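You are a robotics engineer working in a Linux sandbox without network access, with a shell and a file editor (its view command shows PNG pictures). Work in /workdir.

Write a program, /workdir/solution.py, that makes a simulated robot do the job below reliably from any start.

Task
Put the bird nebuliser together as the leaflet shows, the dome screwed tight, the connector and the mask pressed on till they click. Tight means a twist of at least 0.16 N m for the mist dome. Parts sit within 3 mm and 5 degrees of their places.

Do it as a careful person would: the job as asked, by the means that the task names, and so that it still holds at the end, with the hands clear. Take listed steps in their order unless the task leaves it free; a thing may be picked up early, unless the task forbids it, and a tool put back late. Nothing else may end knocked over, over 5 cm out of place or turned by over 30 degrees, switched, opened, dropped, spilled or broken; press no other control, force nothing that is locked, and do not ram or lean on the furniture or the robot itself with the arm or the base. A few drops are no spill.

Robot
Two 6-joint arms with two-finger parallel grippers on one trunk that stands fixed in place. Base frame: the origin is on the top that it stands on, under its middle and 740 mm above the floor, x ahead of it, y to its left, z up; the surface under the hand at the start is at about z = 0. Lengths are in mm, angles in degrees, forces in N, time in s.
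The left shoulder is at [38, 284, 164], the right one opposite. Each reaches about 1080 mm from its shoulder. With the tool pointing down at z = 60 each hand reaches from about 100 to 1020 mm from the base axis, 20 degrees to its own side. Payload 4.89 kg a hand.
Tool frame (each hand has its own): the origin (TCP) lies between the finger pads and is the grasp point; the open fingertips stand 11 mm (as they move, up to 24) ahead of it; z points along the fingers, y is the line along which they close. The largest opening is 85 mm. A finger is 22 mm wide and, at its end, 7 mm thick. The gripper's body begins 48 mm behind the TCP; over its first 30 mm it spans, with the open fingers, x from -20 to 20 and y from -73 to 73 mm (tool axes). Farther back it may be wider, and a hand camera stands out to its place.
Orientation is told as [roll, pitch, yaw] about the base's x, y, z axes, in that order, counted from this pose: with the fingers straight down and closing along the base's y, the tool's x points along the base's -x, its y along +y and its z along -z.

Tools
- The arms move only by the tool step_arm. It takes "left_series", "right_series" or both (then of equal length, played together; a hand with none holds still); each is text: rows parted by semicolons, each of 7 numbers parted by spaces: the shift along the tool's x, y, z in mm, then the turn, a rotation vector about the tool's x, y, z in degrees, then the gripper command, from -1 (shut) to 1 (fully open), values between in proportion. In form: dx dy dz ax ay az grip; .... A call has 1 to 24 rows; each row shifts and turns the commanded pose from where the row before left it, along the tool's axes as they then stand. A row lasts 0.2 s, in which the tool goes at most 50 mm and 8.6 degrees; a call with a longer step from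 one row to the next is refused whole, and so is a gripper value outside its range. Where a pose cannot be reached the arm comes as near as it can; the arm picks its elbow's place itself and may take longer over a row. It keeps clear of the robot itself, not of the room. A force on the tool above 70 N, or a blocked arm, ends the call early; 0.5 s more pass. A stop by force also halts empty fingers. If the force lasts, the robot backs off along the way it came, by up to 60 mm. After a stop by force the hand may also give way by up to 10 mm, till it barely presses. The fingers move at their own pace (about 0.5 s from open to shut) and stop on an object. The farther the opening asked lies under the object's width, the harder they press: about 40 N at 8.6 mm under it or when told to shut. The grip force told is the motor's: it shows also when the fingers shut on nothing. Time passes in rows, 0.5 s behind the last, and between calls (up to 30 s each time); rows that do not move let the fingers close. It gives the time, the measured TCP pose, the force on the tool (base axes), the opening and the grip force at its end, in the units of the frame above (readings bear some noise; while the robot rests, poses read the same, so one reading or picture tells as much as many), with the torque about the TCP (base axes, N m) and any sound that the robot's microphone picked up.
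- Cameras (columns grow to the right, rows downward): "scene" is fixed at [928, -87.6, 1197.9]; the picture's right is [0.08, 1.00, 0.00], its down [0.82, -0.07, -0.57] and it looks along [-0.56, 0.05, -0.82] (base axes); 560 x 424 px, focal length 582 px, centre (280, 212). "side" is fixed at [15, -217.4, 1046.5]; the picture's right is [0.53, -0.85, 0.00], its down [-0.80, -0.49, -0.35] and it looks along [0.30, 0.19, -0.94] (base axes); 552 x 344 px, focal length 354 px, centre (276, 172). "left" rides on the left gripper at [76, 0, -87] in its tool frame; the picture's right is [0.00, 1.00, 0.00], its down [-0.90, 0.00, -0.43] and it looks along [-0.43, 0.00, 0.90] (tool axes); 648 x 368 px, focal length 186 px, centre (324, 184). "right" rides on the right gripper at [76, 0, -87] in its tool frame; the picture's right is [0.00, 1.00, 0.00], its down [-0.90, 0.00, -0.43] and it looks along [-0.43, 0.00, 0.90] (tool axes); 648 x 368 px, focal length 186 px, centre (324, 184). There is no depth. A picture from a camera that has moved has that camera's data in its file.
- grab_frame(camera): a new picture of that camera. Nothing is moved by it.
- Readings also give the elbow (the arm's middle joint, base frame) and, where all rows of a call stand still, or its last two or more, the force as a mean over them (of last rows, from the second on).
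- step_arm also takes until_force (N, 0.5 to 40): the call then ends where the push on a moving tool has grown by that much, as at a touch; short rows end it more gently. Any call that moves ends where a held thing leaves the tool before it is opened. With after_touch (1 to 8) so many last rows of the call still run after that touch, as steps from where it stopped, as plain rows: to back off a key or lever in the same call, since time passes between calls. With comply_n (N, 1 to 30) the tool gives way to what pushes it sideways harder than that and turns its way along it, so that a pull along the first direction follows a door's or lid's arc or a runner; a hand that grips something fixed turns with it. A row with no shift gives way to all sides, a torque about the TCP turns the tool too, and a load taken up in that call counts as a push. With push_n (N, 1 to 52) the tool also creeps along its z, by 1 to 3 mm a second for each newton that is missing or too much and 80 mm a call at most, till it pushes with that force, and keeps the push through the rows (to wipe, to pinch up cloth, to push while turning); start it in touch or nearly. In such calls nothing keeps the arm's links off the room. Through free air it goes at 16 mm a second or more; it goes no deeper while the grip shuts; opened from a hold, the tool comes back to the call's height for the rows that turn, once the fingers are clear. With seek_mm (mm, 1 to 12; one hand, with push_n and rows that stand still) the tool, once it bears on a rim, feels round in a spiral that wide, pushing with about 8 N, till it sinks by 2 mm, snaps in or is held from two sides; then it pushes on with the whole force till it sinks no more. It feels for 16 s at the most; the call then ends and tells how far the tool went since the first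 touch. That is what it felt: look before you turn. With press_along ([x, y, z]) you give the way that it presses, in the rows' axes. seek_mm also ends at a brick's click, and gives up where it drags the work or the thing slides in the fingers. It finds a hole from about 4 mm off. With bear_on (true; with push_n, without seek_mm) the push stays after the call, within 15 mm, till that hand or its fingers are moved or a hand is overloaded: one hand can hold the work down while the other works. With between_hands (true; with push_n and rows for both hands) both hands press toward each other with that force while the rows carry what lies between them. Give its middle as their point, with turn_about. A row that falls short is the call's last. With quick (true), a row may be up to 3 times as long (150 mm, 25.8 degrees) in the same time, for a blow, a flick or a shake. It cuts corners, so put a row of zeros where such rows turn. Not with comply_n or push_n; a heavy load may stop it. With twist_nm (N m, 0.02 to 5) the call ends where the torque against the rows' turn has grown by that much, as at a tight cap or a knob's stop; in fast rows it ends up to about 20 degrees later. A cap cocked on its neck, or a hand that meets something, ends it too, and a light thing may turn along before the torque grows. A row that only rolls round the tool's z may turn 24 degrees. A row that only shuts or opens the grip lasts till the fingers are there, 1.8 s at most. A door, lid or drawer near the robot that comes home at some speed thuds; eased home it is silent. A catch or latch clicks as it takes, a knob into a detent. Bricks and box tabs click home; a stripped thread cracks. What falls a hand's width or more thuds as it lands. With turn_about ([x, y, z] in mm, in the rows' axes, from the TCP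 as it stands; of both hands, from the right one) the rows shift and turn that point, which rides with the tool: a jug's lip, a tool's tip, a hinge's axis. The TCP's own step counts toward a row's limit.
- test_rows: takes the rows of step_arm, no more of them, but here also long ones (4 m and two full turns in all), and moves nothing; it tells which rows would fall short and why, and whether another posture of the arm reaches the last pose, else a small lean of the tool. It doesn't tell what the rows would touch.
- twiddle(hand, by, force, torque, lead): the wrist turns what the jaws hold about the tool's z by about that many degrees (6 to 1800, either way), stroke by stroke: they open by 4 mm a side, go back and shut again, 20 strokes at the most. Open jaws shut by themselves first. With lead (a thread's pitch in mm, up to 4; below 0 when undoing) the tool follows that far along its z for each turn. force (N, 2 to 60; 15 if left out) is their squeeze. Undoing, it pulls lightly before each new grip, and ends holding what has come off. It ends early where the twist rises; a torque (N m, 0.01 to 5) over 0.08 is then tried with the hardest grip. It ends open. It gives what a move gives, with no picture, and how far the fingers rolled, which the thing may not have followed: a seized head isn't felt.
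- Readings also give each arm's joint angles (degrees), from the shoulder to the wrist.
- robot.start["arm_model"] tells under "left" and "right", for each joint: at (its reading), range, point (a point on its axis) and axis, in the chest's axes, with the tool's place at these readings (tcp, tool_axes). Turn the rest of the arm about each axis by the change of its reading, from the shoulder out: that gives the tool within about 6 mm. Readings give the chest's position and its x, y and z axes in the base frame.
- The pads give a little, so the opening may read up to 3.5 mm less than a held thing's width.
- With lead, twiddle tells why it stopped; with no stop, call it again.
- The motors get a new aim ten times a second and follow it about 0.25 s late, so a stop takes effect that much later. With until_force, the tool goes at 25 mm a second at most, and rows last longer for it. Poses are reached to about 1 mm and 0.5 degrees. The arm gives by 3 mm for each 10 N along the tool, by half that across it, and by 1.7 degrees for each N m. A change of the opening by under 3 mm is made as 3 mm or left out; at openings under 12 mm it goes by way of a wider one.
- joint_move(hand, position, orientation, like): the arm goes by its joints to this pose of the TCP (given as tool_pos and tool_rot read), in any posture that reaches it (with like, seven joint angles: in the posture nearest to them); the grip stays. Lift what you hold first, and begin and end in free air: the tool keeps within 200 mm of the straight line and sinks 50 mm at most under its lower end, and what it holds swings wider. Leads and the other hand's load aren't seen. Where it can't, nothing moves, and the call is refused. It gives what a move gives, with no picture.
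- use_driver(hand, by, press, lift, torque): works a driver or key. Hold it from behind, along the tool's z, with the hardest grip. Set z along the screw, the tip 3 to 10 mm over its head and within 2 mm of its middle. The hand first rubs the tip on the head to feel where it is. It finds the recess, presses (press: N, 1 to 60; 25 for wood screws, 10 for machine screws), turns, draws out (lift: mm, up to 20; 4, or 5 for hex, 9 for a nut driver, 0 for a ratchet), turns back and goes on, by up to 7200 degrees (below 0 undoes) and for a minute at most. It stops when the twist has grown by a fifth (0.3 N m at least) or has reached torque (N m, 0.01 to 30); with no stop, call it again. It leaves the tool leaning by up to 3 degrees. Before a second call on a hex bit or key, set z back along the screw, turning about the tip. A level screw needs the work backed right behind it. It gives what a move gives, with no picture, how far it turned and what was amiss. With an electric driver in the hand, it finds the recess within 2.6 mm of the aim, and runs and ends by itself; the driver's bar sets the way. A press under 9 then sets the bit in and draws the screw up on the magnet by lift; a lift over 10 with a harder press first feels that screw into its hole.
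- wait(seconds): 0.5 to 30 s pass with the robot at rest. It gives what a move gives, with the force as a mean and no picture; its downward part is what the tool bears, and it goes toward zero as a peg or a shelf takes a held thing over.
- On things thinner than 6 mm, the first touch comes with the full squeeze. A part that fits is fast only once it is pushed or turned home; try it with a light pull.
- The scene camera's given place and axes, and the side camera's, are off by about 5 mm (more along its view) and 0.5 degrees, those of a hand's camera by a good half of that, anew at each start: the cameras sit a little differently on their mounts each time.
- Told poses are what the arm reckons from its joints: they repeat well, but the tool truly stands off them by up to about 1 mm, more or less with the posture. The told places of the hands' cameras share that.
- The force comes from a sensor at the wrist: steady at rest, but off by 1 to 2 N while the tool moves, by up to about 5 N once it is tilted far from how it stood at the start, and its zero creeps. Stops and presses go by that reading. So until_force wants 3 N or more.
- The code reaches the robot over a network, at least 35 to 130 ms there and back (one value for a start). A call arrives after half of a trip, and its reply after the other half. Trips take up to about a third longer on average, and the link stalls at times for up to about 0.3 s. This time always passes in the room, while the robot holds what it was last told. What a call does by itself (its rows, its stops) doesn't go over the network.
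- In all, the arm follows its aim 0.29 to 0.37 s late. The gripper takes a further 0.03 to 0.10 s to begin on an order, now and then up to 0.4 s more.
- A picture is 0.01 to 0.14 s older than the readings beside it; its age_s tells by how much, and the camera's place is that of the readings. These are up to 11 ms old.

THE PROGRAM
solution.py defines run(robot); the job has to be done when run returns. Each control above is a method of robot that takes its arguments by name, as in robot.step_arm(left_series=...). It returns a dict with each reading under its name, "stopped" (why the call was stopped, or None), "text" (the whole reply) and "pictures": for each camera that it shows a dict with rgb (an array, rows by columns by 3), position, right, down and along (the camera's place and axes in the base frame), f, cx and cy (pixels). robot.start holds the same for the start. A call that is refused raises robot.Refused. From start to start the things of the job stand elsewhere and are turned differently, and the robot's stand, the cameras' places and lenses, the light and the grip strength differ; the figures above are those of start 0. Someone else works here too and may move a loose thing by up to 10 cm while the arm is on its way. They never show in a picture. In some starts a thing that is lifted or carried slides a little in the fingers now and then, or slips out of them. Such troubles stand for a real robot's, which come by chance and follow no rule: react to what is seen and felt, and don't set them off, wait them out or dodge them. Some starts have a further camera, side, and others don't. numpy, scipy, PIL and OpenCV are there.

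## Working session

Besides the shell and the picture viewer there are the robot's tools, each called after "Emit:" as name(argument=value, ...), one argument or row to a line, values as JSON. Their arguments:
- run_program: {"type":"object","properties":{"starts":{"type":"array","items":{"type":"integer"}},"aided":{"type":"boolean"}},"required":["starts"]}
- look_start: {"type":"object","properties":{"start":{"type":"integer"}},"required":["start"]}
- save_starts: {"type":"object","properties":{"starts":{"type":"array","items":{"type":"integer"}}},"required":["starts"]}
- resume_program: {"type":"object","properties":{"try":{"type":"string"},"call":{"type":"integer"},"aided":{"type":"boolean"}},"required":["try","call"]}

Start 0 reads:
time: 0.0
left_tool_pos: [520.5, 209.1, 303.6]
left_tool_rot: [0.0, 0.0, -0.1]
left_ft_force: [0.0, 0.0, 0.0]
left_ft_torque: [0.0, 0.0, 0.0]
left_grip_width: 85.0
left_gripper_force: 0.0
left_joint angles: [9.2, -0.2, 0.0, 96.5, 96.4, 90.0, 9.1]
left_elbow: [56.8, 413.1, 588.8]
right_tool_pos: [503.8, -246.9, 342.5]
right_tool_rot: [0.0, 0.0, 0.0]
right_ft_force: [0.0, 0.0, 0.0]
right_ft_torque: [0.0, 0.0, 0.0]
right_grip_width: 85.0
right_gripper_force: 0.0
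right_joint angles: [5.0, -4.7, 0.0, 95.1, 90.4, 90.0, 5.0]
right_elbow: [25.3, -415.9, 588.0]
chest position: [-0.1, 0.0, 164.0]
chest axes: [[1.0, 0.0, 0.0], [0.0, 1.0, 0.0], [0.0, 0.0, 1.0]]
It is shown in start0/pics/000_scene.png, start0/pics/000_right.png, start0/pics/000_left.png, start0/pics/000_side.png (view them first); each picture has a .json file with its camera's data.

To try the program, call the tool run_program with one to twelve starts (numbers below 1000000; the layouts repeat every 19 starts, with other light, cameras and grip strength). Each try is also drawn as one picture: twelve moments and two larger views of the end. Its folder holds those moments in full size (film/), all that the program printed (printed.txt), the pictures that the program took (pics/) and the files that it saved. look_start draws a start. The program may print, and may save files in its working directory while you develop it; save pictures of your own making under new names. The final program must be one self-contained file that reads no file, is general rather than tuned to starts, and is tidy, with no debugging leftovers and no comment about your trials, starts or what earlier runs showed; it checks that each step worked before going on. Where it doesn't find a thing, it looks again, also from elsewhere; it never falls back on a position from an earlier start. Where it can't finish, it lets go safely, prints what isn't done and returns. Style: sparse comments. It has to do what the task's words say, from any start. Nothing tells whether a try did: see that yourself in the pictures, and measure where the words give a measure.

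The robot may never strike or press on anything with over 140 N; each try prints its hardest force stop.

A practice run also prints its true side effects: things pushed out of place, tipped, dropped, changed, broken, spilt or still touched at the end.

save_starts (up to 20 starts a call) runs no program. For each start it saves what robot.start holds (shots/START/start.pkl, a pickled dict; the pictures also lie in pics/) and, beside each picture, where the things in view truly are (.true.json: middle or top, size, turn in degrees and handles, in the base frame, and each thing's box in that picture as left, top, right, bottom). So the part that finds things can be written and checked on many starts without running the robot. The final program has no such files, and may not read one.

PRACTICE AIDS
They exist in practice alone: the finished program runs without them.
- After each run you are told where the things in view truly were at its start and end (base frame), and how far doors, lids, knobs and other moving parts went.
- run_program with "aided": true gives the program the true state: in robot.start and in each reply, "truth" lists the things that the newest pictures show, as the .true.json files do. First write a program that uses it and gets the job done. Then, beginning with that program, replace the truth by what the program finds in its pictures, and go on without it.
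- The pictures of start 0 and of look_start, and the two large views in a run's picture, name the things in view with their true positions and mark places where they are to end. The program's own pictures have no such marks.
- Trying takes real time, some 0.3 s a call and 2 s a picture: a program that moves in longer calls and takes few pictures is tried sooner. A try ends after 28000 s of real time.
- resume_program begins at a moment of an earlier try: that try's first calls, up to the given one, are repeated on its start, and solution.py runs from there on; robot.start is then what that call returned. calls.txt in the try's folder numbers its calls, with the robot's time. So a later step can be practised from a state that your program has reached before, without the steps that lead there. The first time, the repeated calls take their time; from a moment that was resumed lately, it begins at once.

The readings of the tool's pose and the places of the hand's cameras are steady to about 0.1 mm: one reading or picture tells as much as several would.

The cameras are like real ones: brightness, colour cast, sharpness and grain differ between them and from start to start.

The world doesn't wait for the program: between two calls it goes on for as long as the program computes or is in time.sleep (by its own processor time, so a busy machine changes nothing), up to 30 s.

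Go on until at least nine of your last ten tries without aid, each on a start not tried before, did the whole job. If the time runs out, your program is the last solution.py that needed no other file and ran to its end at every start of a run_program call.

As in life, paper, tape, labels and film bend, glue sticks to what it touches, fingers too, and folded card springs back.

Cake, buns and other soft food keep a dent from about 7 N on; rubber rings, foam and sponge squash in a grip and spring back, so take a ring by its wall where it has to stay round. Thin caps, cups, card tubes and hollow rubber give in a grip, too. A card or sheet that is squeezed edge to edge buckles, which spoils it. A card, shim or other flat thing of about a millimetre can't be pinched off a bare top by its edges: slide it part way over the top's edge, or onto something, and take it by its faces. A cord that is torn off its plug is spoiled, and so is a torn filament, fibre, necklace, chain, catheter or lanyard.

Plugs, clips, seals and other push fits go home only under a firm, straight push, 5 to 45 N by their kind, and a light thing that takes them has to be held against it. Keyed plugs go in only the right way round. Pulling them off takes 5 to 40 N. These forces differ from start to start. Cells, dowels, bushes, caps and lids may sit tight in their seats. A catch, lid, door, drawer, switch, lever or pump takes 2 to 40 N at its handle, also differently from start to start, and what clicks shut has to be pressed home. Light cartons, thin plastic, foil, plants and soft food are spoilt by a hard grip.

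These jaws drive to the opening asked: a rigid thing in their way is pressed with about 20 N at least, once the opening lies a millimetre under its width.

```bash
cd /workdir; ls -laR . | head -60; cat start0/pics/*.json; nproc; free -g; python3 -V
```

```text
.:
total 16
drwxr-xr-x  4 agent agent 4096 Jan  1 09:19 .
drwxr-xr-x 22 root  root  4096 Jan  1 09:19 ..
drwxr-xr-x  2 agent agent 4096 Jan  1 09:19 pics
drwxr-xr-x  3 agent agent 4096 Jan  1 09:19 start0

./pics:
total 8
drwxr-xr-x 2 agent agent 4096 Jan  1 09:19 .
drwxr-xr-x 4 agent agent 4096 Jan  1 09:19 ..

./start0:
total 12
drwxr-xr-x 3 agent agent 4096 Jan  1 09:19 .
drwxr-xr-x 4 agent agent 4096 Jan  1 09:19 ..
drwxr-xr-x 2 agent agent 4096 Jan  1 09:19 pics

./start0/pics:
total 1248
drwxr-xr-x 2 agent agent   4096 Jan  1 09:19 .
drwxr-xr-x 3 agent agent   4096 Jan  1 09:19 ..
-rw-r--r-- 1 agent agent    192 Jan  1  1970 000_left.json
-rw-r--r-- 1 agent agent 315531 Jan  1  1970 000_left.png
-rw-r--r-- 1 agent agent    191 Jan  1  1970 000_right.json
-rw-r--r-- 1 agent agent 301219 Jan  1  1970 000_right.png
-rw-r--r-- 1 agent agent    195 Jan  1  1970 000_scene.json
-rw-r--r-- 1 agent agent 372671 Jan  1  1970 000_scene.png
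-rw-r--r-- 1 agent agent    194 Jan  1  1970 000_side.json
-rw-r--r-- 1 agent agent 255929 Jan  1  1970 000_side.png
{"position": [444.1, 209.1, 390.8], "right": [0.001, 1.0, 0.0004], "down": [0.9022, -0.0011, 0.4313], "along": [0.4313, -0.0001, -0.9022], "f": 186.0, "cx": 324.0, "cy": 184.0, "age_s": 0.021}{"position": [427.2, -246.7, 429.4], "right": [-0.0007, 1.0, 0.0016], "down": [0.9024, -0.0, 0.4309], "along": [0.4309, 0.0017, -0.9024], "f": 186.0, "cx": 324.0, "cy": 184.0, "age_s": 0.048}{"position": [928.0, -87.6, 1197.9], "right": [0.0824, 0.9966, 0.0], "down": [0.8215, -0.0679, -0.5661], "along": [-0.5642, 0.0467, -0.8243], "f": 582.5, "cx": 280.0, "cy": 212.0, "age_s": 0.106}{"position": [15.0, -217.4, 1046.5], "right": [0.5264, -0.8503, 0.0], "down": [-0.795, -0.4922, -0.3546], "along": [0.3015, 0.1867, -0.935], "f": 353.8, "cx": 276.0, "cy": 172.0, "age_s": 0.115}2
               total        used        free      shared  buff/cache   available
Mem:               3           0           3           0           0           3
Swap:              0           0           0
Python 3.13.15
```

View /workdir/start0/pics/000_scene.png

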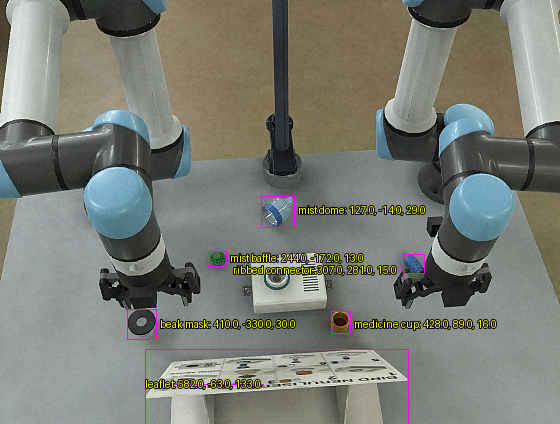

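View /workdir/start0/pics/000_right.png

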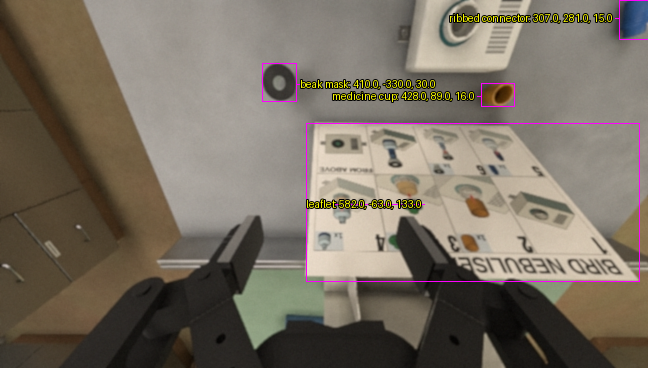

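View /workdir/start0/pics/000_left.png

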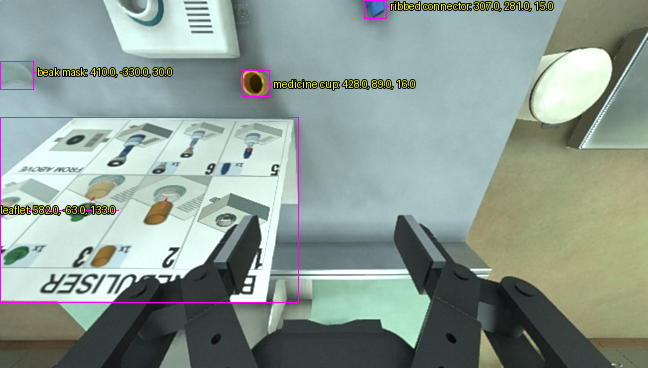

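View /workdir/start0/pics/000_side.png

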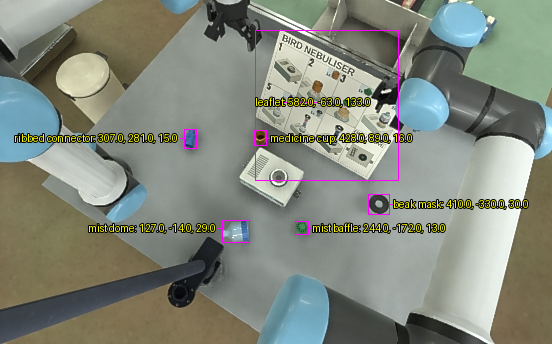

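Emit:
save_starts(
  starts=[0,1,2,3,4,5,6,7,8,9,10,11,12,13,14,15,16,17,18],
)

```text
shots/0: start.pkl, pics/000_scene.true.json, pics/000_right.true.json, pics/000_left.true.json, pics/000_side.true.json
shots/1: start.pkl, pics/000_scene.true.json, pics/000_right.true.json, pics/000_left.true.json, pics/000_side.true.json
shots/2: start.pkl, pics/000_scene.true.json, pics/000_right.true.json, pics/000_left.true.json, pics/000_side.true.json
shots/3: start.pkl, pics/000_scene.true.json, pics/000_right.true.json, pics/000_left.true.json, pics/000_side.true.json
shots/4: start.pkl, pics/000_scene.true.json, pics/000_right.true.json, pics/000_left.true.json, pics/000_side.true.json
shots/5: start.pkl, pics/000_scene.true.json, pics/000_right.true.json, pics/000_left.true.json, pics/000_side.true.json
shots/6: start.pkl, pics/000_scene.true.json, pics/000_right.true.json, pics/000_left.true.json, pics/000_side.true.json
shots/7: start.pkl, pics/000_scene.true.json, pics/000_right.true.json, pics/000_left.true.json, pics/000_side.true.json
shots/8: start.pkl, pics/000_scene.true.json, pics/000_right.true.json, pics/000_left.true.json, pics/000_side.true.json
shots/9: start.pkl, pics/000_scene.true.json, pics/000_right.true.json, pics/000_left.true.json, pics/000_side.true.json
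shots/10: start.pkl, pics/000_scene.true.json, pics/000_right.true.json, pics/000_left.true.json, pics/000_side.true.json
shots/11: start.pkl, pics/000_scene.true.json, pics/000_right.true.json, pics/000_left.true.json, pics/000_side.true.json
shots/12: start.pkl, pics/000_scene.true.json, pics/000_right.true.json, pics/000_left.true.json, pics/000_side.true.json
shots/13: start.pkl, pics/000_scene.true.json, pics/000_right.true.json, pics/000_left.true.json, pics/000_side.true.json
shots/14: start.pkl, pics/000_scene.true.json, pics/000_right.true.json, pics/000_left.true.json, pics/000_side.true.json
shots/15: start.pkl, pics/000_scene.true.json, pics/000_right.true.json, pics/000_left.true.json, pics/000_side.true.json
shots/16: start.pkl, pics/000_scene.true.json, pics/000_right.true.json, pics/000_left.true.json, pics/000_side.true.json
shots/17: start.pkl, pics/000_scene.true.json, pics/000_right.true.json, pics/000_left.true.json, pics/000_side.true.json
shots/18: start.pkl, pics/000_scene.true.json, pics/000_right.true.json, pics/000_left.true.json, pics/000_side.true.json
```

```bash
cd /workdir; ls -R shots/0; cat shots/0/pics/000_scene.true.json; echo; cat shots/0/pics/000_side.true.json; python3 -c "
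import pickle
s=pickle.load(open('shots/0/start.pkl','rb'))
for k,v in s.items():
    if k!='pictures': print(k,':',v)
for k,v in s['pictures'].items(): print(k,{a:(b if a!='rgb' else b.shape) for a,b in v.items()})
"; pip list 2>/dev/null
```

```text
shots/0:
pics
start.pkl

shots/0/pics:
000_left.json
000_left.png
000_left.true.json
000_right.json
000_right.png
000_right.true.json
000_scene.json
000_scene.png
000_scene.true.json
000_side.json
000_side.png
000_side.true.json
{"time_s": 0.0, "things": [{"name": "medicine cup", "centre": [428.0, 89.0, 16.0], "size": [38.0, 38.0, 32.0], "yaw": 155.0, "tilt": 0, "foot_top_z": [0.0, 32.0], "box": [331, 311, 350, 333]}, {"name": "mist baffle", "centre": [244.0, -172.0, 13.0], "size": [38.0, 38.0, 25.0], "yaw": 22.0, "tilt": 0, "foot_top_z": [0.0, 25.0], "box": [209, 251, 226, 266]}, {"name": "mist dome", "centre": [127.0, -14.0, 29.0], "size": [57.0, 57.0, 74.0], "yaw": 129.0, "tilt": 90, "foot_top_z": [0.0, 57.0], "box": [261, 196, 294, 227]}, {"name": "ribbed connector", "centre": [307.0, 281.0, 15.0], "size": [30.0, 30.0, 56.0], "yaw": 25.0, "tilt": 90, "foot_top_z": [0.0, 30.0], "box": [403, 254, 424, 273]}, {"name": "beak mask", "centre": [410.0, -330.0, 30.0], "size": [58.0, 58.0, 59.0], "yaw": -117.0, "tilt": 0, "foot_top_z": [0.0, 59.0], "box": [127, 309, 156, 339]}, {"name": "leaflet", "centre": [582.0, -63.0, 133.0], "size": [420.0, 193.0, 265.0], "yaw": -91.0, "tilt": 0, "foot_top_z": [0.0, 265.0], "box": [145, 349, 408, 424]}]}
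{"time_s": 0.0, "things": [{"name": "medicine cup", "centre": [428.0, 89.0, 16.0], "size": [38.0, 38.0, 32.0], "yaw": 155.0, "tilt": 0, "foot_top_z": [0.0, 32.0], "box": [254, 130, 266, 145]}, {"name": "mist baffle", "centre": [244.0, -172.0, 13.0], "size": [38.0, 38.0, 25.0], "yaw": 22.0, "tilt": 0, "foot_top_z": [0.0, 25.0], "box": [295, 221, 308, 234]}, {"name": "mist dome", "centre": [127.0, -14.0, 29.0], "size": [57.0, 57.0, 74.0], "yaw": 129.0, "tilt": 90, "foot_top_z": [0.0, 57.0], "box": [222, 220, 249, 242]}, {"name": "ribbed connector", "centre": [307.0, 281.0, 15.0], "size": [30.0, 30.0, 56.0], "yaw": 25.0, "tilt": 90, "foot_top_z": [0.0, 30.0], "box": [184, 129, 196, 148]}, {"name": "beak mask", "centre": [410.0, -330.0, 30.0], "size": [58.0, 58.0, 59.0], "yaw": -117.0, "tilt": 0, "foot_top_z": [0.0, 59.0], "box": [368, 194, 389, 214]}, {"name": "leaflet", "centre": [582.0, -63.0, 133.0], "size": [420.0, 193.0, 265.0], "yaw": -91.0, "tilt": 0, "foot_top_z": [0.0, 265.0], "box": [255, 30, 398, 180]}]}stopped : None
text : time: 0.0
left_tool_pos: [520.5, 209.1, 303.6]
left_tool_rot: [0.0, 0.0, -0.1]
left_ft_force: [0.0, 0.0, 0.0]
left_ft_torque: [0.0, 0.0, 0.0]
left_grip_width: 85.0
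left_gripper_force: 0.0
left_joint angles: [9.2, -0.2, 0.0, 96.5, 96.4, 90.0, 9.1]
left_elbow: [56.8, 413.1, 588.8]
right_tool_pos: [503.8, -246.9, 342.5]
right_tool_rot: [0.0, 0.0, 0.0]
right_ft_force: [0.0, 0.0, 0.0]
right_ft_torque: [0.0, 0.0, 0.0]
right_grip_width: 85.0
right_gripper_force: 0.0
right_joint angles: [5.0, -4.7, 0.0, 95.1, 90.4, 90.0, 5.0]
right_elbow: [25.3, -415.9, 588.0]
chest position: [-0.1, 0.0, 164.0]
chest axes: [[1.0, 0.0, 0.0], [0.0, 1.0, 0.0], [0.0, 0.0, 1.0]]
time : 0.0
left_tool_pos : [520.5, 209.1, 303.6]
left_tool_rot : [0.0, 0.0, -0.1]
left_ft_force : [0.0, 0.0, 0.0]
left_ft_torque : [0.0, 0.0, 0.0]
left_grip_width : 85.0
left_gripper_force : 0.0
left_joint angles : [9.2, -0.2, 0.0, 96.5, 96.4, 90.0, 9.1]
left_elbow : [56.8, 413.1, 588.8]
right_tool_pos : [503.8, -246.9, 342.5]
right_tool_rot : [0.0, 0.0, 0.0]
right_ft_force : [0.0, 0.0, 0.0]
right_ft_torque : [0.0, 0.0, 0.0]
right_grip_width : 85.0
right_gripper_force : 0.0
right_joint angles : [5.0, -4.7, 0.0, 95.1, 90.4, 90.0, 5.0]
right_elbow : [25.3, -415.9, 588.0]
chest position : [-0.1, 0.0, 164.0]
chest axes : [[1.0, 0.0, 0.0], [0.0, 1.0, 0.0], [0.0, 0.0, 1.0]]
arm_model : {'left': {'at': [9.24, -0.2, 0.0, 96.53, 96.38, 89.96, 9.13], 'range': [[-170.0, 170.0], [-95.0, 112.0], [0.0, 0.0], [2.0, 164.0], [-66.0, 273.0], [-170.0, 170.0], [-175.0, 175.0]], 'point': [[60.0, 420.0, 0.0], [37.8, 283.8, 0.0], [37.8, 283.8, 0.0], [57.4, 413.3, 425.0], [441.9, 350.8, 381.8], [421.6, 225.4, 381.8], [520.3, 209.3, 281.9]], 'axis': [[0.0, 0.0, -1.0], [0.1605, 0.987, 0.0], [0.0, 0.0, 0.0], [0.1605, 0.987, 0.0], [-0.1605, -0.987, 0.0], [0.987, -0.1605, 0.0009], [-0.0008, 0.0009, 1.0]], 'slides': [False, False, False, False, False, False, False], 'tcp': [520.5, 209.2, 139.9], 'tool_axes': [[-1.0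, 0.0018, -0.0008], [0.0018, 1.0, -0.0009], [0.0008, -0.0009, -1.0]]}, 'right': {'at': [4.98, -4.71, 0.0, 95.13, 90.45, 90.0, 4.97], 'range': [[-170.0, 170.0], [-95.0, 112.0], [0.0, 0.0], [2.0, 164.0], [-66.0, 273.0], [-170.0, 170.0], [-175.0, 175.0]], 'point': [[60.0, -420.0, 0.0], [48.0, -282.5, 0.0], [48.0, -282.5, 0.0], [24.7, -416.1, 423.6], [415.2, -382.0, 420.7], [404.1, -255.5, 420.7], [503.8, -246.8, 320.7]], 'axis': [[0.0, 0.0, 1.0], [-0.0868, 0.9962, 0.0], [0.0, 0.0, 0.0], [-0.0868, 0.9962, 0.0], [0.0868, -0.9962, 0.0], [-0.9962, -0.0868, -0.0003], [0.0003, 0.0001, -1.0]], 'slides': [False, False, False, False, False, False, False], 'tcp': [503.8, -246.8, 178.7], 'tool_axes': [[-1.0, -0.0001, -0.0003], [-0.0001, 1.0, 0.0001], [0.0003, 0.0001, -1.0]]}}
scene {'position': array([ 928. ,  -87.6, 1197.9]), 'right': array([0.0824, 0.9966, 0.    ]), 'down': array([ 0.8215, -0.0679, -0.5661]), 'along': array([-0.5642,  0.0467, -0.8243]), 'f': 582.5, 'cx': 280.0, 'cy': 212.0, 'age_s': 0.106, 'rgb': (424, 560, 3)}
right {'position': array([ 427.2, -246.7,  429.4]), 'right': array([-7.0e-04,  1.0e+00,  1.6e-03]), 'down': array([ 0.9024, -0.    ,  0.4309]), 'along': array([ 0.4309,  0.0017, -0.9024]), 'f': 186.0, 'cx': 324.0, 'cy': 184.0, 'age_s': 0.048, 'rgb': (368, 648, 3)}
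left {'position': array([444.1, 209.1, 390.8]), 'right': array([1.e-03, 1.e+00, 4.e-04]), 'down': array([ 0.9022, -0.0011,  0.4313]), 'along': array([ 4.313e-01, -1.000e-04, -9.022e-01]), 'f': 186.0, 'cx': 324.0, 'cy': 184.0, 'age_s': 0.021, 'rgb': (368, 648, 3)}
side {'position': array([  15. , -217.4, 1046.5]), 'right': array([ 0.5264, -0.8503,  0.    ]), 'down': array([-0.795 , -0.4922, -0.3546]), 'along': array([ 0.3015,  0.1867, -0.935 ]), 'f': 353.8, 'cx': 276.0, 'cy': 172.0, 'age_s': 0.115, 'rgb': (344, 552, 3)}
```

Emit:
look_start(
  start=1,
)

```text
time: 0.0
left_tool_pos: [583.0, 389.7, 278.9]
left_tool_rot: [0.1, 0.0, 0.0]
left_ft_force: [0.0, 0.0, 0.0]
left_ft_torque: [0.0, 0.0, 0.0]
left_grip_width: 85.2
left_gripper_force: 0.1
left_joint angles: [-11.5, 2.8, 0.0, 97.2, 99.9, 90.1, -11.5]
left_elbow: [80.9, 417.2, 588.9]
right_tool_pos: [543.4, -139.2, 281.9]
right_tool_rot: [0.0, 0.0, 0.0]
right_ft_force: [0.0, 0.0, 0.0]
right_ft_torque: [0.0, 0.0, 0.0]
right_grip_width: 85.2
right_gripper_force: 0.0
right_joint angles: [16.3, 7.5, 0.0, 91.5, 98.9, 90.0, 16.3]
right_elbow: [111.0, -397.9, 585.0]
chest position: [0.2, 0.3, 164.0]
chest axes: [[1.0, 0.0, 0.0], [0.0, 1.0, 0.0], [0.0, 0.0, 1.0]]
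pictures: runs/002_start1/pics/000_scene.png, runs/002_start1/pics/000_right.png, runs/002_start1/pics/000_left.png, runs/002_start1/pics/000_side.png
```

```bash
cd /workdir; mkdir -p tmp; python3 -c "
import json,glob,pickle
import numpy as np
for i in range(19):
    seen={}
    for c in ['scene','side','left','right']:
        try: t=json.load(open(f'shots/{i}/pics/000_{c}.true.json'))
        except Exception as e: continue
        for th in t['things']: seen[th['name']]=th
    s=pickle.load(open(f'shots/{i}/start.pkl','rb'))
    print('---',i, list(s['pictures']), s['left_tool_pos'], s['right_tool_pos'],s['chest position'], {k:(v['rgb'].shape[:2],v['f']) for k,v in s['pictures'].items()}, s['pictures']['scene']['position'])
    for n,th in seen.items(): print('  ',n,th['centre'],th['size'],th['yaw'],th['tilt'],{k:v for k,v in th.items() if k not in ('name','centre','size','yaw','tilt','box','foot_top_z')})
"
python3 -c "
from PIL import Image
W,H=560,424
for g in range(2):
    im=Image.new('RGB',(W*4,H*3))
    for k in range(12):
        i=g*12+k
        if i>18: break
        a=Image.open(f'/workdir/shots/{i}/pics/000_scene.png').resize((W,H))
        im.paste(a,((k%4)*W,(k//4)*H))
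    im.save(f'/workdir/tmp/scenes{g}.png')
"
```

```text
--- 0 ['scene', 'right', 'left', 'side'] [520.5, 209.1, 303.6] [503.8, -246.9, 342.5] [-0.1, 0.0, 164.0] {'scene': ((424, 560), 582.5), 'right': ((368, 648), 186.0), 'left': ((368, 648), 186.0), 'side': ((344, 552), 353.8)} [ 928.   -87.6 1197.9]
   medicine cup [428.0, 89.0, 16.0] [38.0, 38.0, 32.0] 155.0 0 {}
   mist baffle [244.0, -172.0, 13.0] [38.0, 38.0, 25.0] 22.0 0 {}
   mist dome [127.0, -14.0, 29.0] [57.0, 57.0, 74.0] 129.0 90 {}
   ribbed connector [307.0, 281.0, 15.0] [30.0, 30.0, 56.0] 25.0 90 {}
   beak mask [410.0, -330.0, 30.0] [58.0, 58.0, 59.0] -117.0 0 {}
   leaflet [582.0, -63.0, 133.0] [420.0, 193.0, 265.0] -91.0 0 {}
--- 1 ['scene', 'right', 'left', 'side'] [583.0, 389.7, 278.9] [543.4, -139.2, 281.9] [0.2, 0.3, 164.0] {'scene': ((424, 560), 532.6), 'right': ((368, 648), 186.0), 'left': ((368, 648), 186.0), 'side': ((344, 552), 341.4)} [928.2 202.  776.2]
   medicine cup [324.0, 234.0, 16.0] [38.0, 38.0, 32.0] -136.0 0 {}
   mist baffle [230.0, -64.0, 13.0] [38.0, 38.0, 25.0] 15.0 0 {}
   mist dome [384.0, -37.0, 29.0] [57.0, 57.0, 74.0] 74.0 90 {}
   ribbed connector [194.0, 265.0, 15.0] [30.0, 30.0, 56.0] -16.0 90 {}
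   beak mask [263.0, -156.0, 30.0] [58.0, 58.0, 59.0] 125.0 0 {}
   leaflet [541.0, 139.0, 133.0] [420.0, 193.0, 265.0] -92.0 0 {}
--- 2 ['scene', 'right', 'left', 'side'] [526.6, 191.8, 363.7] [528.8, -186.9, 322.6] [0.1, 0.1, 163.9] {'scene': ((424, 560), 582.5), 'right': ((368, 648), 186.0), 'left': ((368, 648), 186.0), 'side': ((344, 552), 451.6)} [-36.8 650.3 677.7]
   medicine cup [381.0, 181.0, 16.0] [38.0, 38.0, 32.0] -77.0 0 {}
   mist baffle [357.0, -265.0, 13.0] [38.0, 38.0, 25.0] 141.0 0 {}
   mist dome [289.0, -146.0, 29.0] [57.0, 57.0, 74.0] -132.0 90 {}
   ribbed connector [408.0, 338.0, 15.0] [30.0, 30.0, 56.0] -108.0 90 {}
   beak mask [411.0, -114.0, 30.0] [58.0, 58.0, 59.0] 99.0 0 {}
   leaflet [573.0, -124.0, 133.0] [420.0, 193.0, 265.0] -90.0 0 {}
--- 3 ['scene', 'right', 'left', 'side'] [521.4, 206.4, 347.5] [583.8, -196.5, 305.8] [-0.1, -0.1, 163.9] {'scene': ((424, 560), 582.5), 'right': ((368, 648), 186.0), 'left': ((368, 648), 186.0), 'side': ((344, 552), 377.4)} [915.1  66.3 753.7]
   medicine cup [338.0, 280.0, 16.0] [38.0, 38.0, 32.0] 89.0 0 {}
   mist baffle [294.0, -146.0, 13.0] [38.0, 38.0, 25.0] 107.0 0 {}
   mist dome [136.0, -177.0, 29.0] [57.0, 57.0, 74.0] 0.0 90 {}
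   ribbed connector [261.0, 308.0, 15.0] [30.0, 30.0, 56.0] -6.0 90 {}
   beak mask [147.0, -263.0, 30.0] [58.0, 58.0, 59.0] 76.0 0 {}
   leaflet [507.0, -44.0, 133.0] [420.0, 193.0, 265.0] -76.0 0 {}
--- 4 ['scene', 'right', 'left', 'side'] [537.8, 160.4, 355.2] [536.5, -317.5, 355.9] [-0.0, 0.0, 164.1] {'scene': ((424, 560), 582.5), 'right': ((368, 648), 186.0), 'left': ((368, 648), 186.0), 'side': ((344, 552), 472.6)} [-274.4  288.2  733.5]
   medicine cup [310.0, 183.0, 16.0] [38.0, 38.0, 32.0] -20.0 0 {}
   mist baffle [392.0, -67.0, 13.0] [38.0, 38.0, 25.0] -26.0 0 {}
   mist dome [352.0, -227.0, 29.0] [57.0, 57.0, 74.0] 54.0 90 {}
   ribbed connector [235.0, -1.0, 15.0] [30.0, 30.0, 56.0] 52.0 90 {}
   beak mask [180.0, -109.0, 30.0] [58.0, 58.0, 59.0] 59.0 0 {}
   leaflet [608.0, -49.0, 133.0] [420.0, 193.0, 265.0] -70.0 0 {}
--- 5 ['scene', 'right', 'left', 'side'] [627.8, 301.0, 264.3] [532.9, -176.5, 289.5] [-0.1, -0.0, 164.1] {'scene': ((424, 560), 556.0), 'right': ((368, 648), 186.0), 'left': ((368, 648), 186.0), 'side': ((344, 552), 314.5)} [975.  134.  753.9]
   medicine cup [397.0, 253.0, 16.0] [38.0, 38.0, 32.0] 137.0 0 {}
   mist baffle [250.0, -187.0, 13.0] [38.0, 38.0, 25.0] 76.0 0 {}
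   mist dome [426.0, -227.0, 29.0] [57.0, 57.0, 74.0] -179.0 90 {}
   ribbed connector [298.0, 266.0, 15.0] [30.0, 30.0, 56.0] -132.0 90 {}
   beak mask [300.0, -23.0, 30.0] [58.0, 58.0, 59.0] 98.0 1 {}
   leaflet [948.0, 60.0, 133.0] [420.0, 193.0, 265.0] 90.0 0 {}
--- 6 ['scene', 'right', 'left', 'side'] [553.7, 92.8, 329.6] [548.6, -397.4, 263.2] [0.0, 0.1, 164.1] {'scene': ((424, 560), 582.5), 'right': ((368, 648), 186.0), 'left': ((368, 648), 186.0), 'side': ((344, 552), 342.9)} [1112.5 -454.1 1023.8]
   medicine cup [187.0, 284.0, 16.0] [38.0, 38.0, 32.0] 142.0 0 {}
   mist baffle [341.0, -192.0, 13.0] [38.0, 38.0, 25.0] -72.0 0 {}
   mist dome [337.0, -311.0, 29.0] [57.0, 57.0, 74.0] 178.0 90 {}
   ribbed connector [114.0, 133.0, 15.0] [30.0, 30.0, 56.0] -38.0 90 {}
   beak mask [175.0, -196.0, 30.0] [58.0, 58.0, 59.0] 36.0 0 {}
   leaflet [848.0, 10.0, 133.0] [420.0, 193.0, 265.0] 90.0 0 {}
--- 7 ['scene', 'right', 'left', 'side'] [644.5, 363.3, 324.6] [540.9, -147.6, 328.7] [-0.0, -0.0, 163.9] {'scene': ((424, 560), 508.4), 'right': ((368, 648), 186.0), 'left': ((368, 648), 186.0), 'side': ((344, 552), 472.6)} [850.8 144.3 938.5]
   medicine cup [340.0, 220.0, 16.0] [38.0, 38.0, 32.0] 156.0 0 {}
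   mist baffle [286.0, 133.0, 13.0] [38.0, 38.0, 25.0] -69.0 0 {}
   mist dome [380.0, -147.0, 29.0] [57.0, 57.0, 74.0] -167.0 90 {}
   ribbed connector [219.0, 128.0, 15.0] [30.0, 30.0, 56.0] 58.0 90 {}
   beak mask [165.0, -223.0, 30.0] [58.0, 58.0, 59.0] 66.0 0 {}
   leaflet [545.0, -73.0, 133.0] [420.0, 193.0, 265.0] -91.0 0 {}
--- 8 ['scene', 'right', 'left', 'side'] [593.9, 266.7, 330.5] [538.4, -158.6, 339.0] [-0.1, -0.0, 164.0] {'scene': ((424, 560), 582.5), 'right': ((368, 648), 186.0), 'left': ((368, 648), 186.0), 'side': ((344, 552), 472.6)} [ -50.1 -626.8  608.4]
   medicine cup [432.0, 297.0, 16.0] [38.0, 38.0, 32.0] 123.0 0 {}
   mist baffle [358.0, -86.0, 13.0] [38.0, 38.0, 25.0] 86.0 0 {}
   mist dome [434.0, 14.0, 29.0] [57.0, 57.0, 74.0] 70.0 90 {}
   ribbed connector [434.0, 174.0, 15.0] [30.0, 30.0, 56.0] 173.0 90 {}
   beak mask [424.0, -291.0, 30.0] [58.0, 58.0, 59.0] 71.0 0 {}
   leaflet [611.0, 40.0, 133.0] [420.0, 193.0, 265.0] -91.0 0 {}
--- 9 ['scene', 'right', 'left', 'side'] [536.5, 164.5, 357.9] [607.9, -346.9, 279.6] [-0.0, -0.1, 164.0] {'scene': ((424, 560), 582.5), 'right': ((368, 648), 186.0), 'left': ((368, 648), 186.0), 'side': ((344, 552), 466.2)} [-505.5 -738.5 1019.2]
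   medicine cup [290.0, 195.0, 16.0] [38.0, 38.0, 32.0] -48.0 0 {}
   mist baffle [287.0, -237.0, 13.0] [38.0, 38.0, 25.0] 120.0 0 {}
   mist dome [79.0, -130.0, 29.0] [57.0, 57.0, 74.0] -123.0 90 {}
   ribbed connector [132.0, 218.0, 15.0] [30.0, 30.0, 56.0] 5.0 90 {}
   beak mask [446.0, -315.0, 30.0] [58.0, 58.0, 59.0] 164.0 0 {}
   leaflet [465.0, 141.0, 133.0] [420.0, 193.0, 265.0] -94.0 0 {}
--- 10 ['scene', 'right', 'left', 'side'] [544.8, 132.7, 266.3] [532.6, -298.5, 352.3] [-0.0, -0.0, 164.1] {'scene': ((424, 560), 507.9), 'right': ((368, 648), 186.0), 'left': ((368, 648), 186.0), 'side': ((344, 552), 300.8)} [ 794.  -181.9  895.9]
   medicine cup [425.0, 146.0, 16.0] [38.0, 38.0, 32.0] -85.0 0 {}
   mist baffle [111.0, 1.0, 13.0] [38.0, 38.0, 25.0] 52.0 0 {}
   mist dome [322.0, -186.0, 29.0] [57.0, 57.0, 74.0] -163.0 90 {}
   ribbed connector [197.0, 105.0, 15.0] [30.0, 30.0, 56.0] -50.0 90 {}
   beak mask [205.0, -312.0, 30.0] [58.0, 58.0, 59.0] -58.0 0 {}
   leaflet [606.0, 119.0, 133.0] [420.0, 193.0, 265.0] -98.0 0 {}
--- 11 ['scene', 'right', 'left', 'side'] [492.2, 546.8, 295.5] [468.3, 78.3, 269.2] [-0.0, 0.0, 164.1] {'scene': ((424, 560), 539.9), 'right': ((368, 648), 186.0), 'left': ((368, 648), 186.0), 'side': ((344, 552), 472.6)} [843.5 560.8 732.8]
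   medicine cup [340.0, 379.0, 16.0] [38.0, 38.0, 32.0] -95.0 0 {}
   mist baffle [117.0, -130.0, 13.0] [38.0, 38.0, 25.0] -126.0 0 {}
   mist dome [83.0, 96.0, 29.0] [57.0, 57.0, 74.0] 111.0 90 {}
   ribbed connector [204.0, 298.0, 15.0] [30.0, 30.0, 56.0] -179.0 90 {}
   beak mask [290.0, -22.0, 30.0] [58.0, 58.0, 59.0] -20.0 0 {}
   leaflet [848.0, 60.0, 133.0] [420.0, 193.0, 265.0] 90.0 0 {}
--- 12 ['scene', 'right', 'left', 'side'] [487.8, 366.5, 312.3] [474.1, -28.0, 360.4] [-0.0, -0.0, 164.0] {'scene': ((424, 560), 582.5), 'right': ((368, 648), 186.0), 'left': ((368, 648), 186.0), 'side': ((344, 552), 368.2)} [1090.1  128.2 1095.6]
   medicine cup [435.0, 290.0, 16.0] [38.0, 38.0, 32.0] -164.0 0 {}
   mist baffle [546.0, -81.0, 13.0] [38.0, 38.0, 25.0] -3.0 0 {}
   mist dome [229.0, 9.0, 29.0] [57.0, 57.0, 74.0] -27.0 90 {}
   ribbed connector [179.0, 357.0, 15.0] [30.0, 30.0, 56.0] -164.0 90 {}
   beak mask [388.0, -47.0, 30.0] [58.0, 58.0, 59.0] -88.0 0 {}
   leaflet [593.0, 219.0, 133.0] [420.0, 193.0, 265.0] -91.0 0 {}
--- 13 ['scene', 'right', 'left', 'side'] [385.9, -45.8, 342.3] [452.4, -638.4, 267.9] [0.1, 0.1, 164.2] {'scene': ((424, 560), 528.1), 'right': ((368, 648), 186.0), 'left': ((368, 648), 186.0), 'side': ((344, 552), 405.2)} [-203.4  317.2  855.2]
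   medicine cup [309.0, -116.0, 16.0] [38.0, 38.0, 32.0] 54.0 0 {}
   mist baffle [98.0, -278.0, 13.0] [38.0, 38.0, 25.0] 102.0 0 {}
   mist dome [86.0, -150.0, 29.0] [57.0, 57.0, 74.0] -99.0 90 {}
   ribbed connector [82.0, 101.0, 15.0] [30.0, 30.0, 56.0] 0.0 90 {}
   beak mask [283.0, -246.0, 30.0] [58.0, 58.0, 59.0] 147.0 0 {}
   leaflet [493.0, -149.0, 133.0] [420.0, 193.0, 265.0] -92.0 0 {}
--- 14 ['scene', 'right', 'left', 'side'] [601.0, 412.0, 280.9] [468.3, -79.8, 345.4] [0.3, 0.1, 163.9] {'scene': ((424, 560), 543.3), 'right': ((368, 648), 186.0), 'left': ((368, 648), 186.0), 'side': ((344, 552), 434.0)} [  89.  -386.4  896.4]
   medicine cup [424.0, 174.0, 16.0] [38.0, 38.0, 32.0] -148.0 0 {}
   mist baffle [206.0, 138.0, 13.0] [38.0, 38.0, 25.0] -130.0 0 {}
   mist dome [419.0, -78.0, 29.0] [57.0, 57.0, 74.0] 157.0 90 {}
   ribbed connector [151.0, 270.0, 15.0] [30.0, 30.0, 56.0] 36.0 90 {}
   beak mask [305.0, -83.0, 30.0] [58.0, 58.0, 59.0] 163.0 0 {}
   leaflet [612.0, 103.0, 133.0] [420.0, 193.0, 265.0] -84.0 0 {}
--- 15 ['scene', 'right', 'left', 'side'] [575.5, 498.0, 316.4] [462.8, -104.9, 362.2] [0.1, -0.0, 163.8] {'scene': ((424, 560), 436.2), 'right': ((368, 648), 186.0), 'left': ((368, 648), 186.0), 'side': ((344, 552), 433.6)} [  34.9 -385.5  885.3]
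   medicine cup [345.0, 277.0, 16.0] [38.0, 38.0, 32.0] -101.0 0 {}
   mist baffle [216.0, -140.0, 13.0] [38.0, 38.0, 25.0] -129.0 0 {}
   mist dome [415.0, -67.0, 29.0] [57.0, 57.0, 74.0] -85.0 90 {}
   ribbed connector [261.0, 245.0, 15.0] [30.0, 30.0, 56.0] 101.0 90 {}
   beak mask [433.0, 49.0, 30.0] [58.0, 58.0, 59.0] -76.0 0 {}
   leaflet [619.0, 47.0, 133.0] [420.0, 193.0, 265.0] -97.0 0 {}
--- 16 ['scene', 'right', 'left', 'side'] [545.8, 130.4, 305.0] [523.4, -299.6, 341.3] [-0.1, 0.0, 163.9] {'scene': ((424, 560), 453.6), 'right': ((368, 648), 186.0), 'left': ((368, 648), 186.0), 'side': ((344, 552), 336.2)} [808.4 120.6 892.6]
   medicine cup [284.0, -96.0, 16.0] [38.0, 38.0, 32.0] 90.0 0 {}
   mist baffle [109.0, -48.0, 13.0] [38.0, 38.0, 25.0] -110.0 0 {}
   mist dome [264.0, -190.0, 29.0] [57.0, 57.0, 74.0] 107.0 90 {}
   ribbed connector [253.0, 389.0, 15.0] [30.0, 30.0, 56.0] 14.0 90 {}
   beak mask [317.0, -314.0, 30.0] [58.0, 58.0, 59.0] 52.0 0 {}
   leaflet [848.0, 10.0, 133.0] [420.0, 193.0, 265.0] 90.0 0 {}
--- 17 ['scene', 'right', 'left', 'side'] [494.0, 400.6, 276.2] [553.5, -91.4, 321.2] [0.1, 0.0, 163.9] {'scene': ((424, 560), 511.4), 'right': ((368, 648), 186.0), 'left': ((368, 648), 186.0), 'side': ((344, 552), 318.0)} [893.1 293.2 693.6]
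   medicine cup [91.0, 189.0, 16.0] [38.0, 38.0, 32.0] -76.0 0 {}
   mist baffle [85.0, 48.0, 13.0] [38.0, 38.0, 25.0] -57.0 0 {}
   mist dome [166.0, -158.0, 29.0] [57.0, 57.0, 74.0] 26.0 90 {}
   ribbed connector [169.0, 232.0, 15.0] [30.0, 30.0, 56.0] 63.0 90 {}
   beak mask [308.0, -91.0, 30.0] [58.0, 58.0, 59.0] -61.0 0 {}
   leaflet [848.0, 10.0, 133.0] [420.0, 193.0, 265.0] 90.0 0 {}
--- 18 ['scene', 'right', 'left', 'side'] [540.0, 152.2, 269.6] [497.7, -258.5, 305.6] [-0.1, 0.0, 163.9] {'scene': ((424, 560), 582.5), 'right': ((368, 648), 186.0), 'left': ((368, 648), 186.0), 'side': ((344, 552), 472.6)} [1115.8 -309.6  976.7]
   medicine cup [227.0, 122.0, 16.0] [38.0, 38.0, 32.0] 32.0 0 {}
   mist baffle [440.0, -41.0, 13.0] [38.0, 38.0, 25.0] 124.0 0 {}
   mist dome [167.0, -50.0, 29.0] [57.0, 57.0, 74.0] -155.0 90 {}
   ribbed connector [421.0, 269.0, 15.0] [30.0, 30.0, 56.0] -81.0 90 {}
   beak mask [369.0, -339.0, 30.0] [58.0, 58.0, 59.0] -109.0 0 {}
   leaflet [619.0, 8.0, 133.0] [420.0, 193.0, 265.0] -97.0 0 {}
```

View /workdir/tmp/scenes0.png

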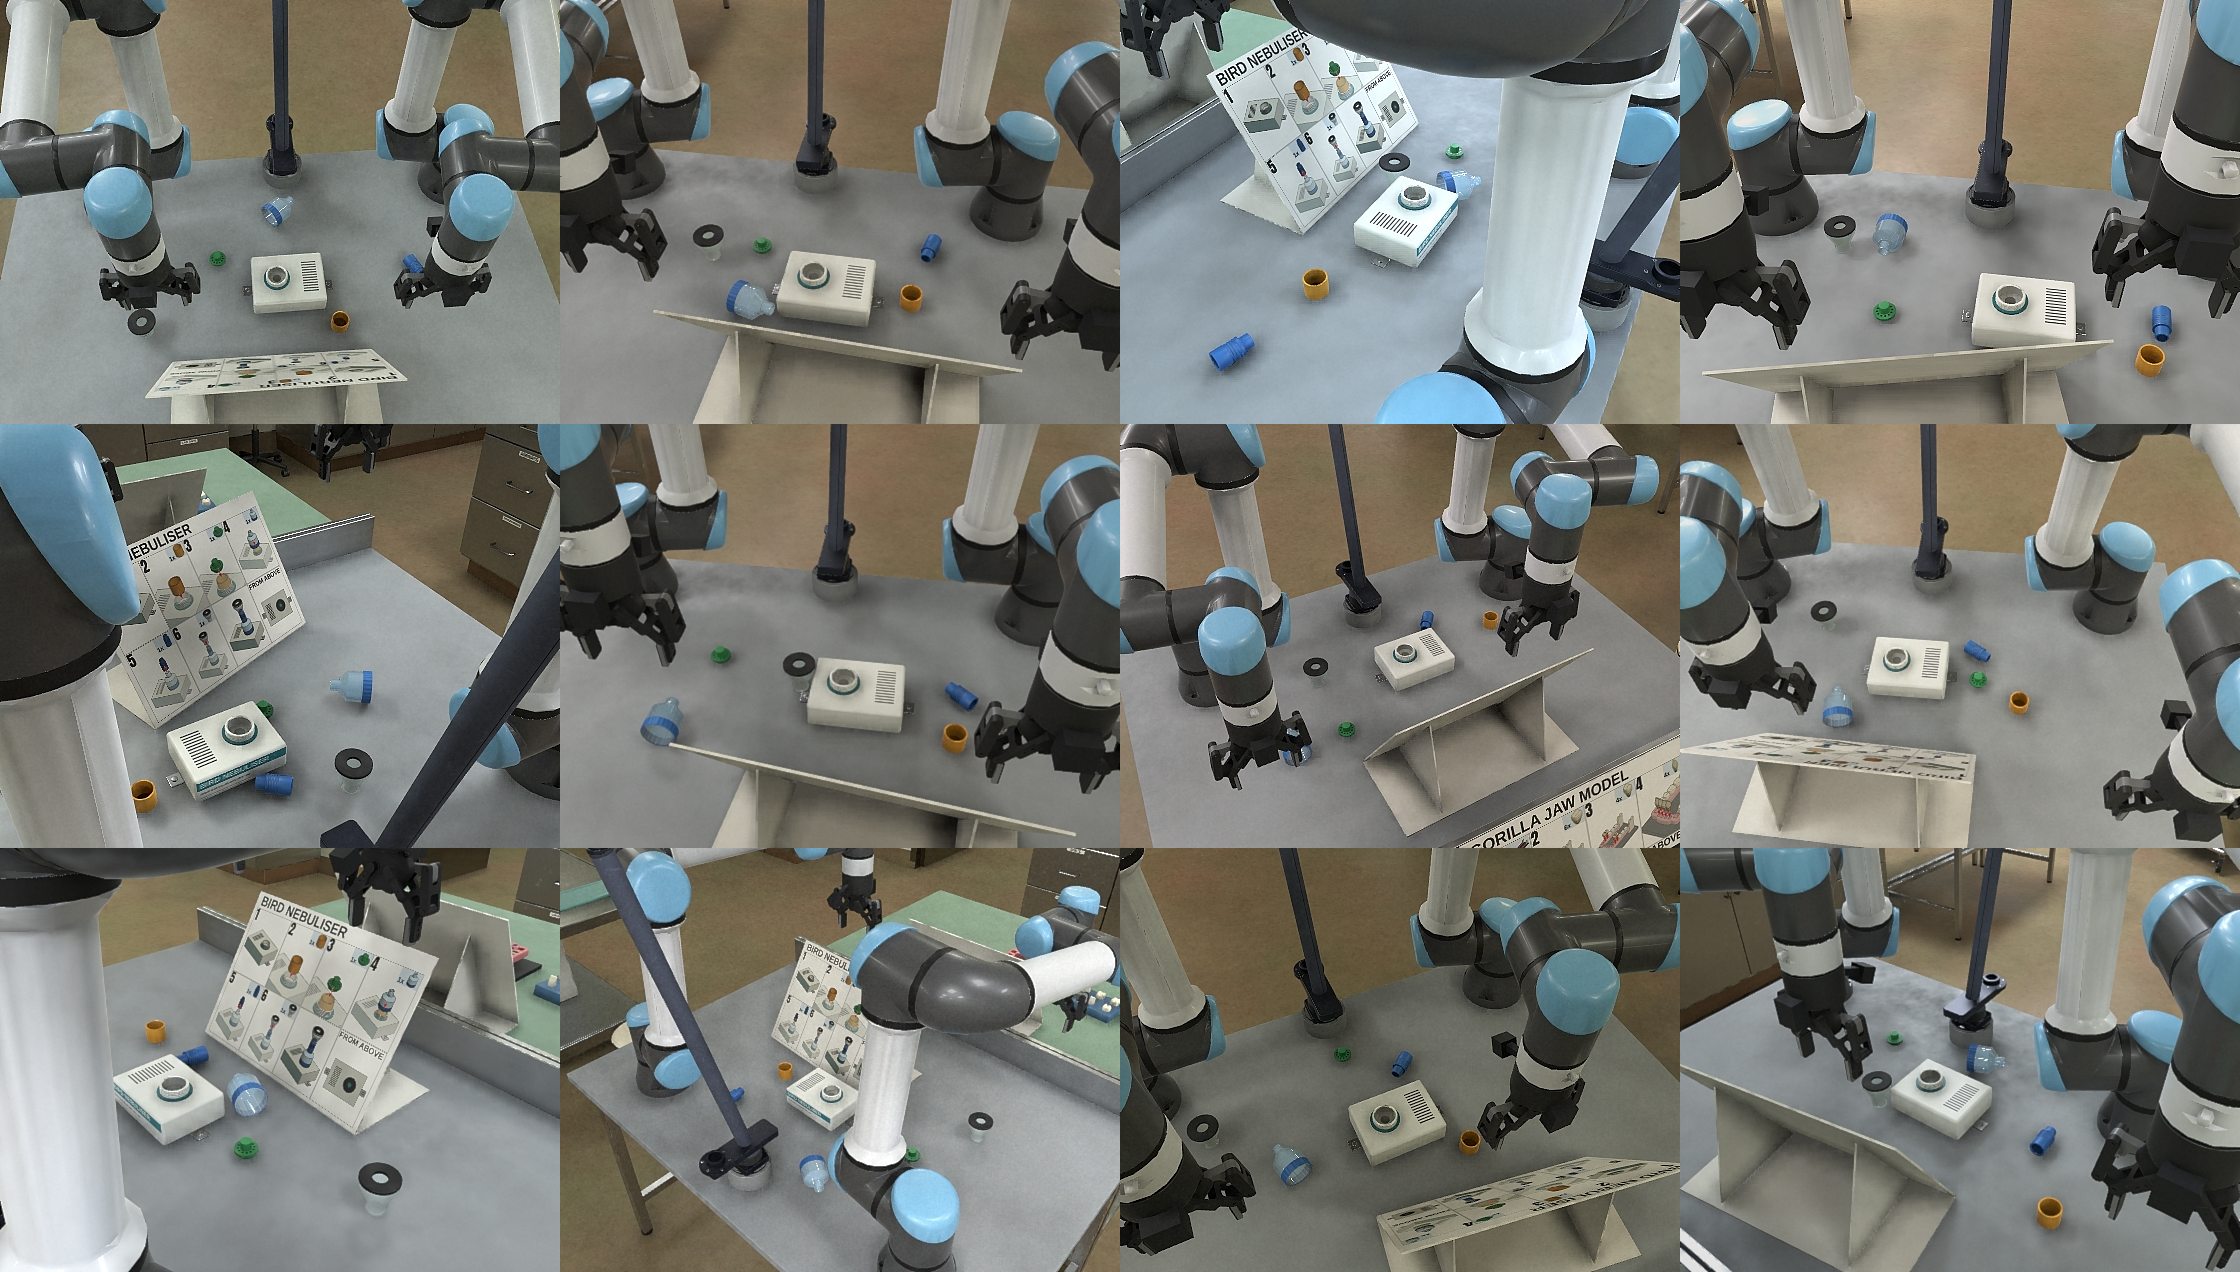

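```bash
cd /workdir; python3 -c "
from PIL import Image
W,H=552,344
im=Image.new('RGB',(W*4,H*5))
for i in range(19):
    a=Image.open(f'/workdir/shots/{i}/pics/000_side.png').resize((W,H))
    im.paste(a,((i%4)*W,(i//4)*H))
im.save(f'/workdir/tmp/sides.png')
"; cat runs/002_start1/pics/000_scene.json; ls runs/002_start1 runs
```

```text
{"position": [928.2, 202.0, 776.2], "right": [-0.1577, 0.9875, 0.0], "down": [0.6687, 0.1068, -0.7358], "along": [-0.7266, -0.1161, -0.6772], "f": 532.6, "cx": 280.0, "cy": 212.0, "age_s": 0.031}runs:
002_start1

runs/002_start1:
pics
```

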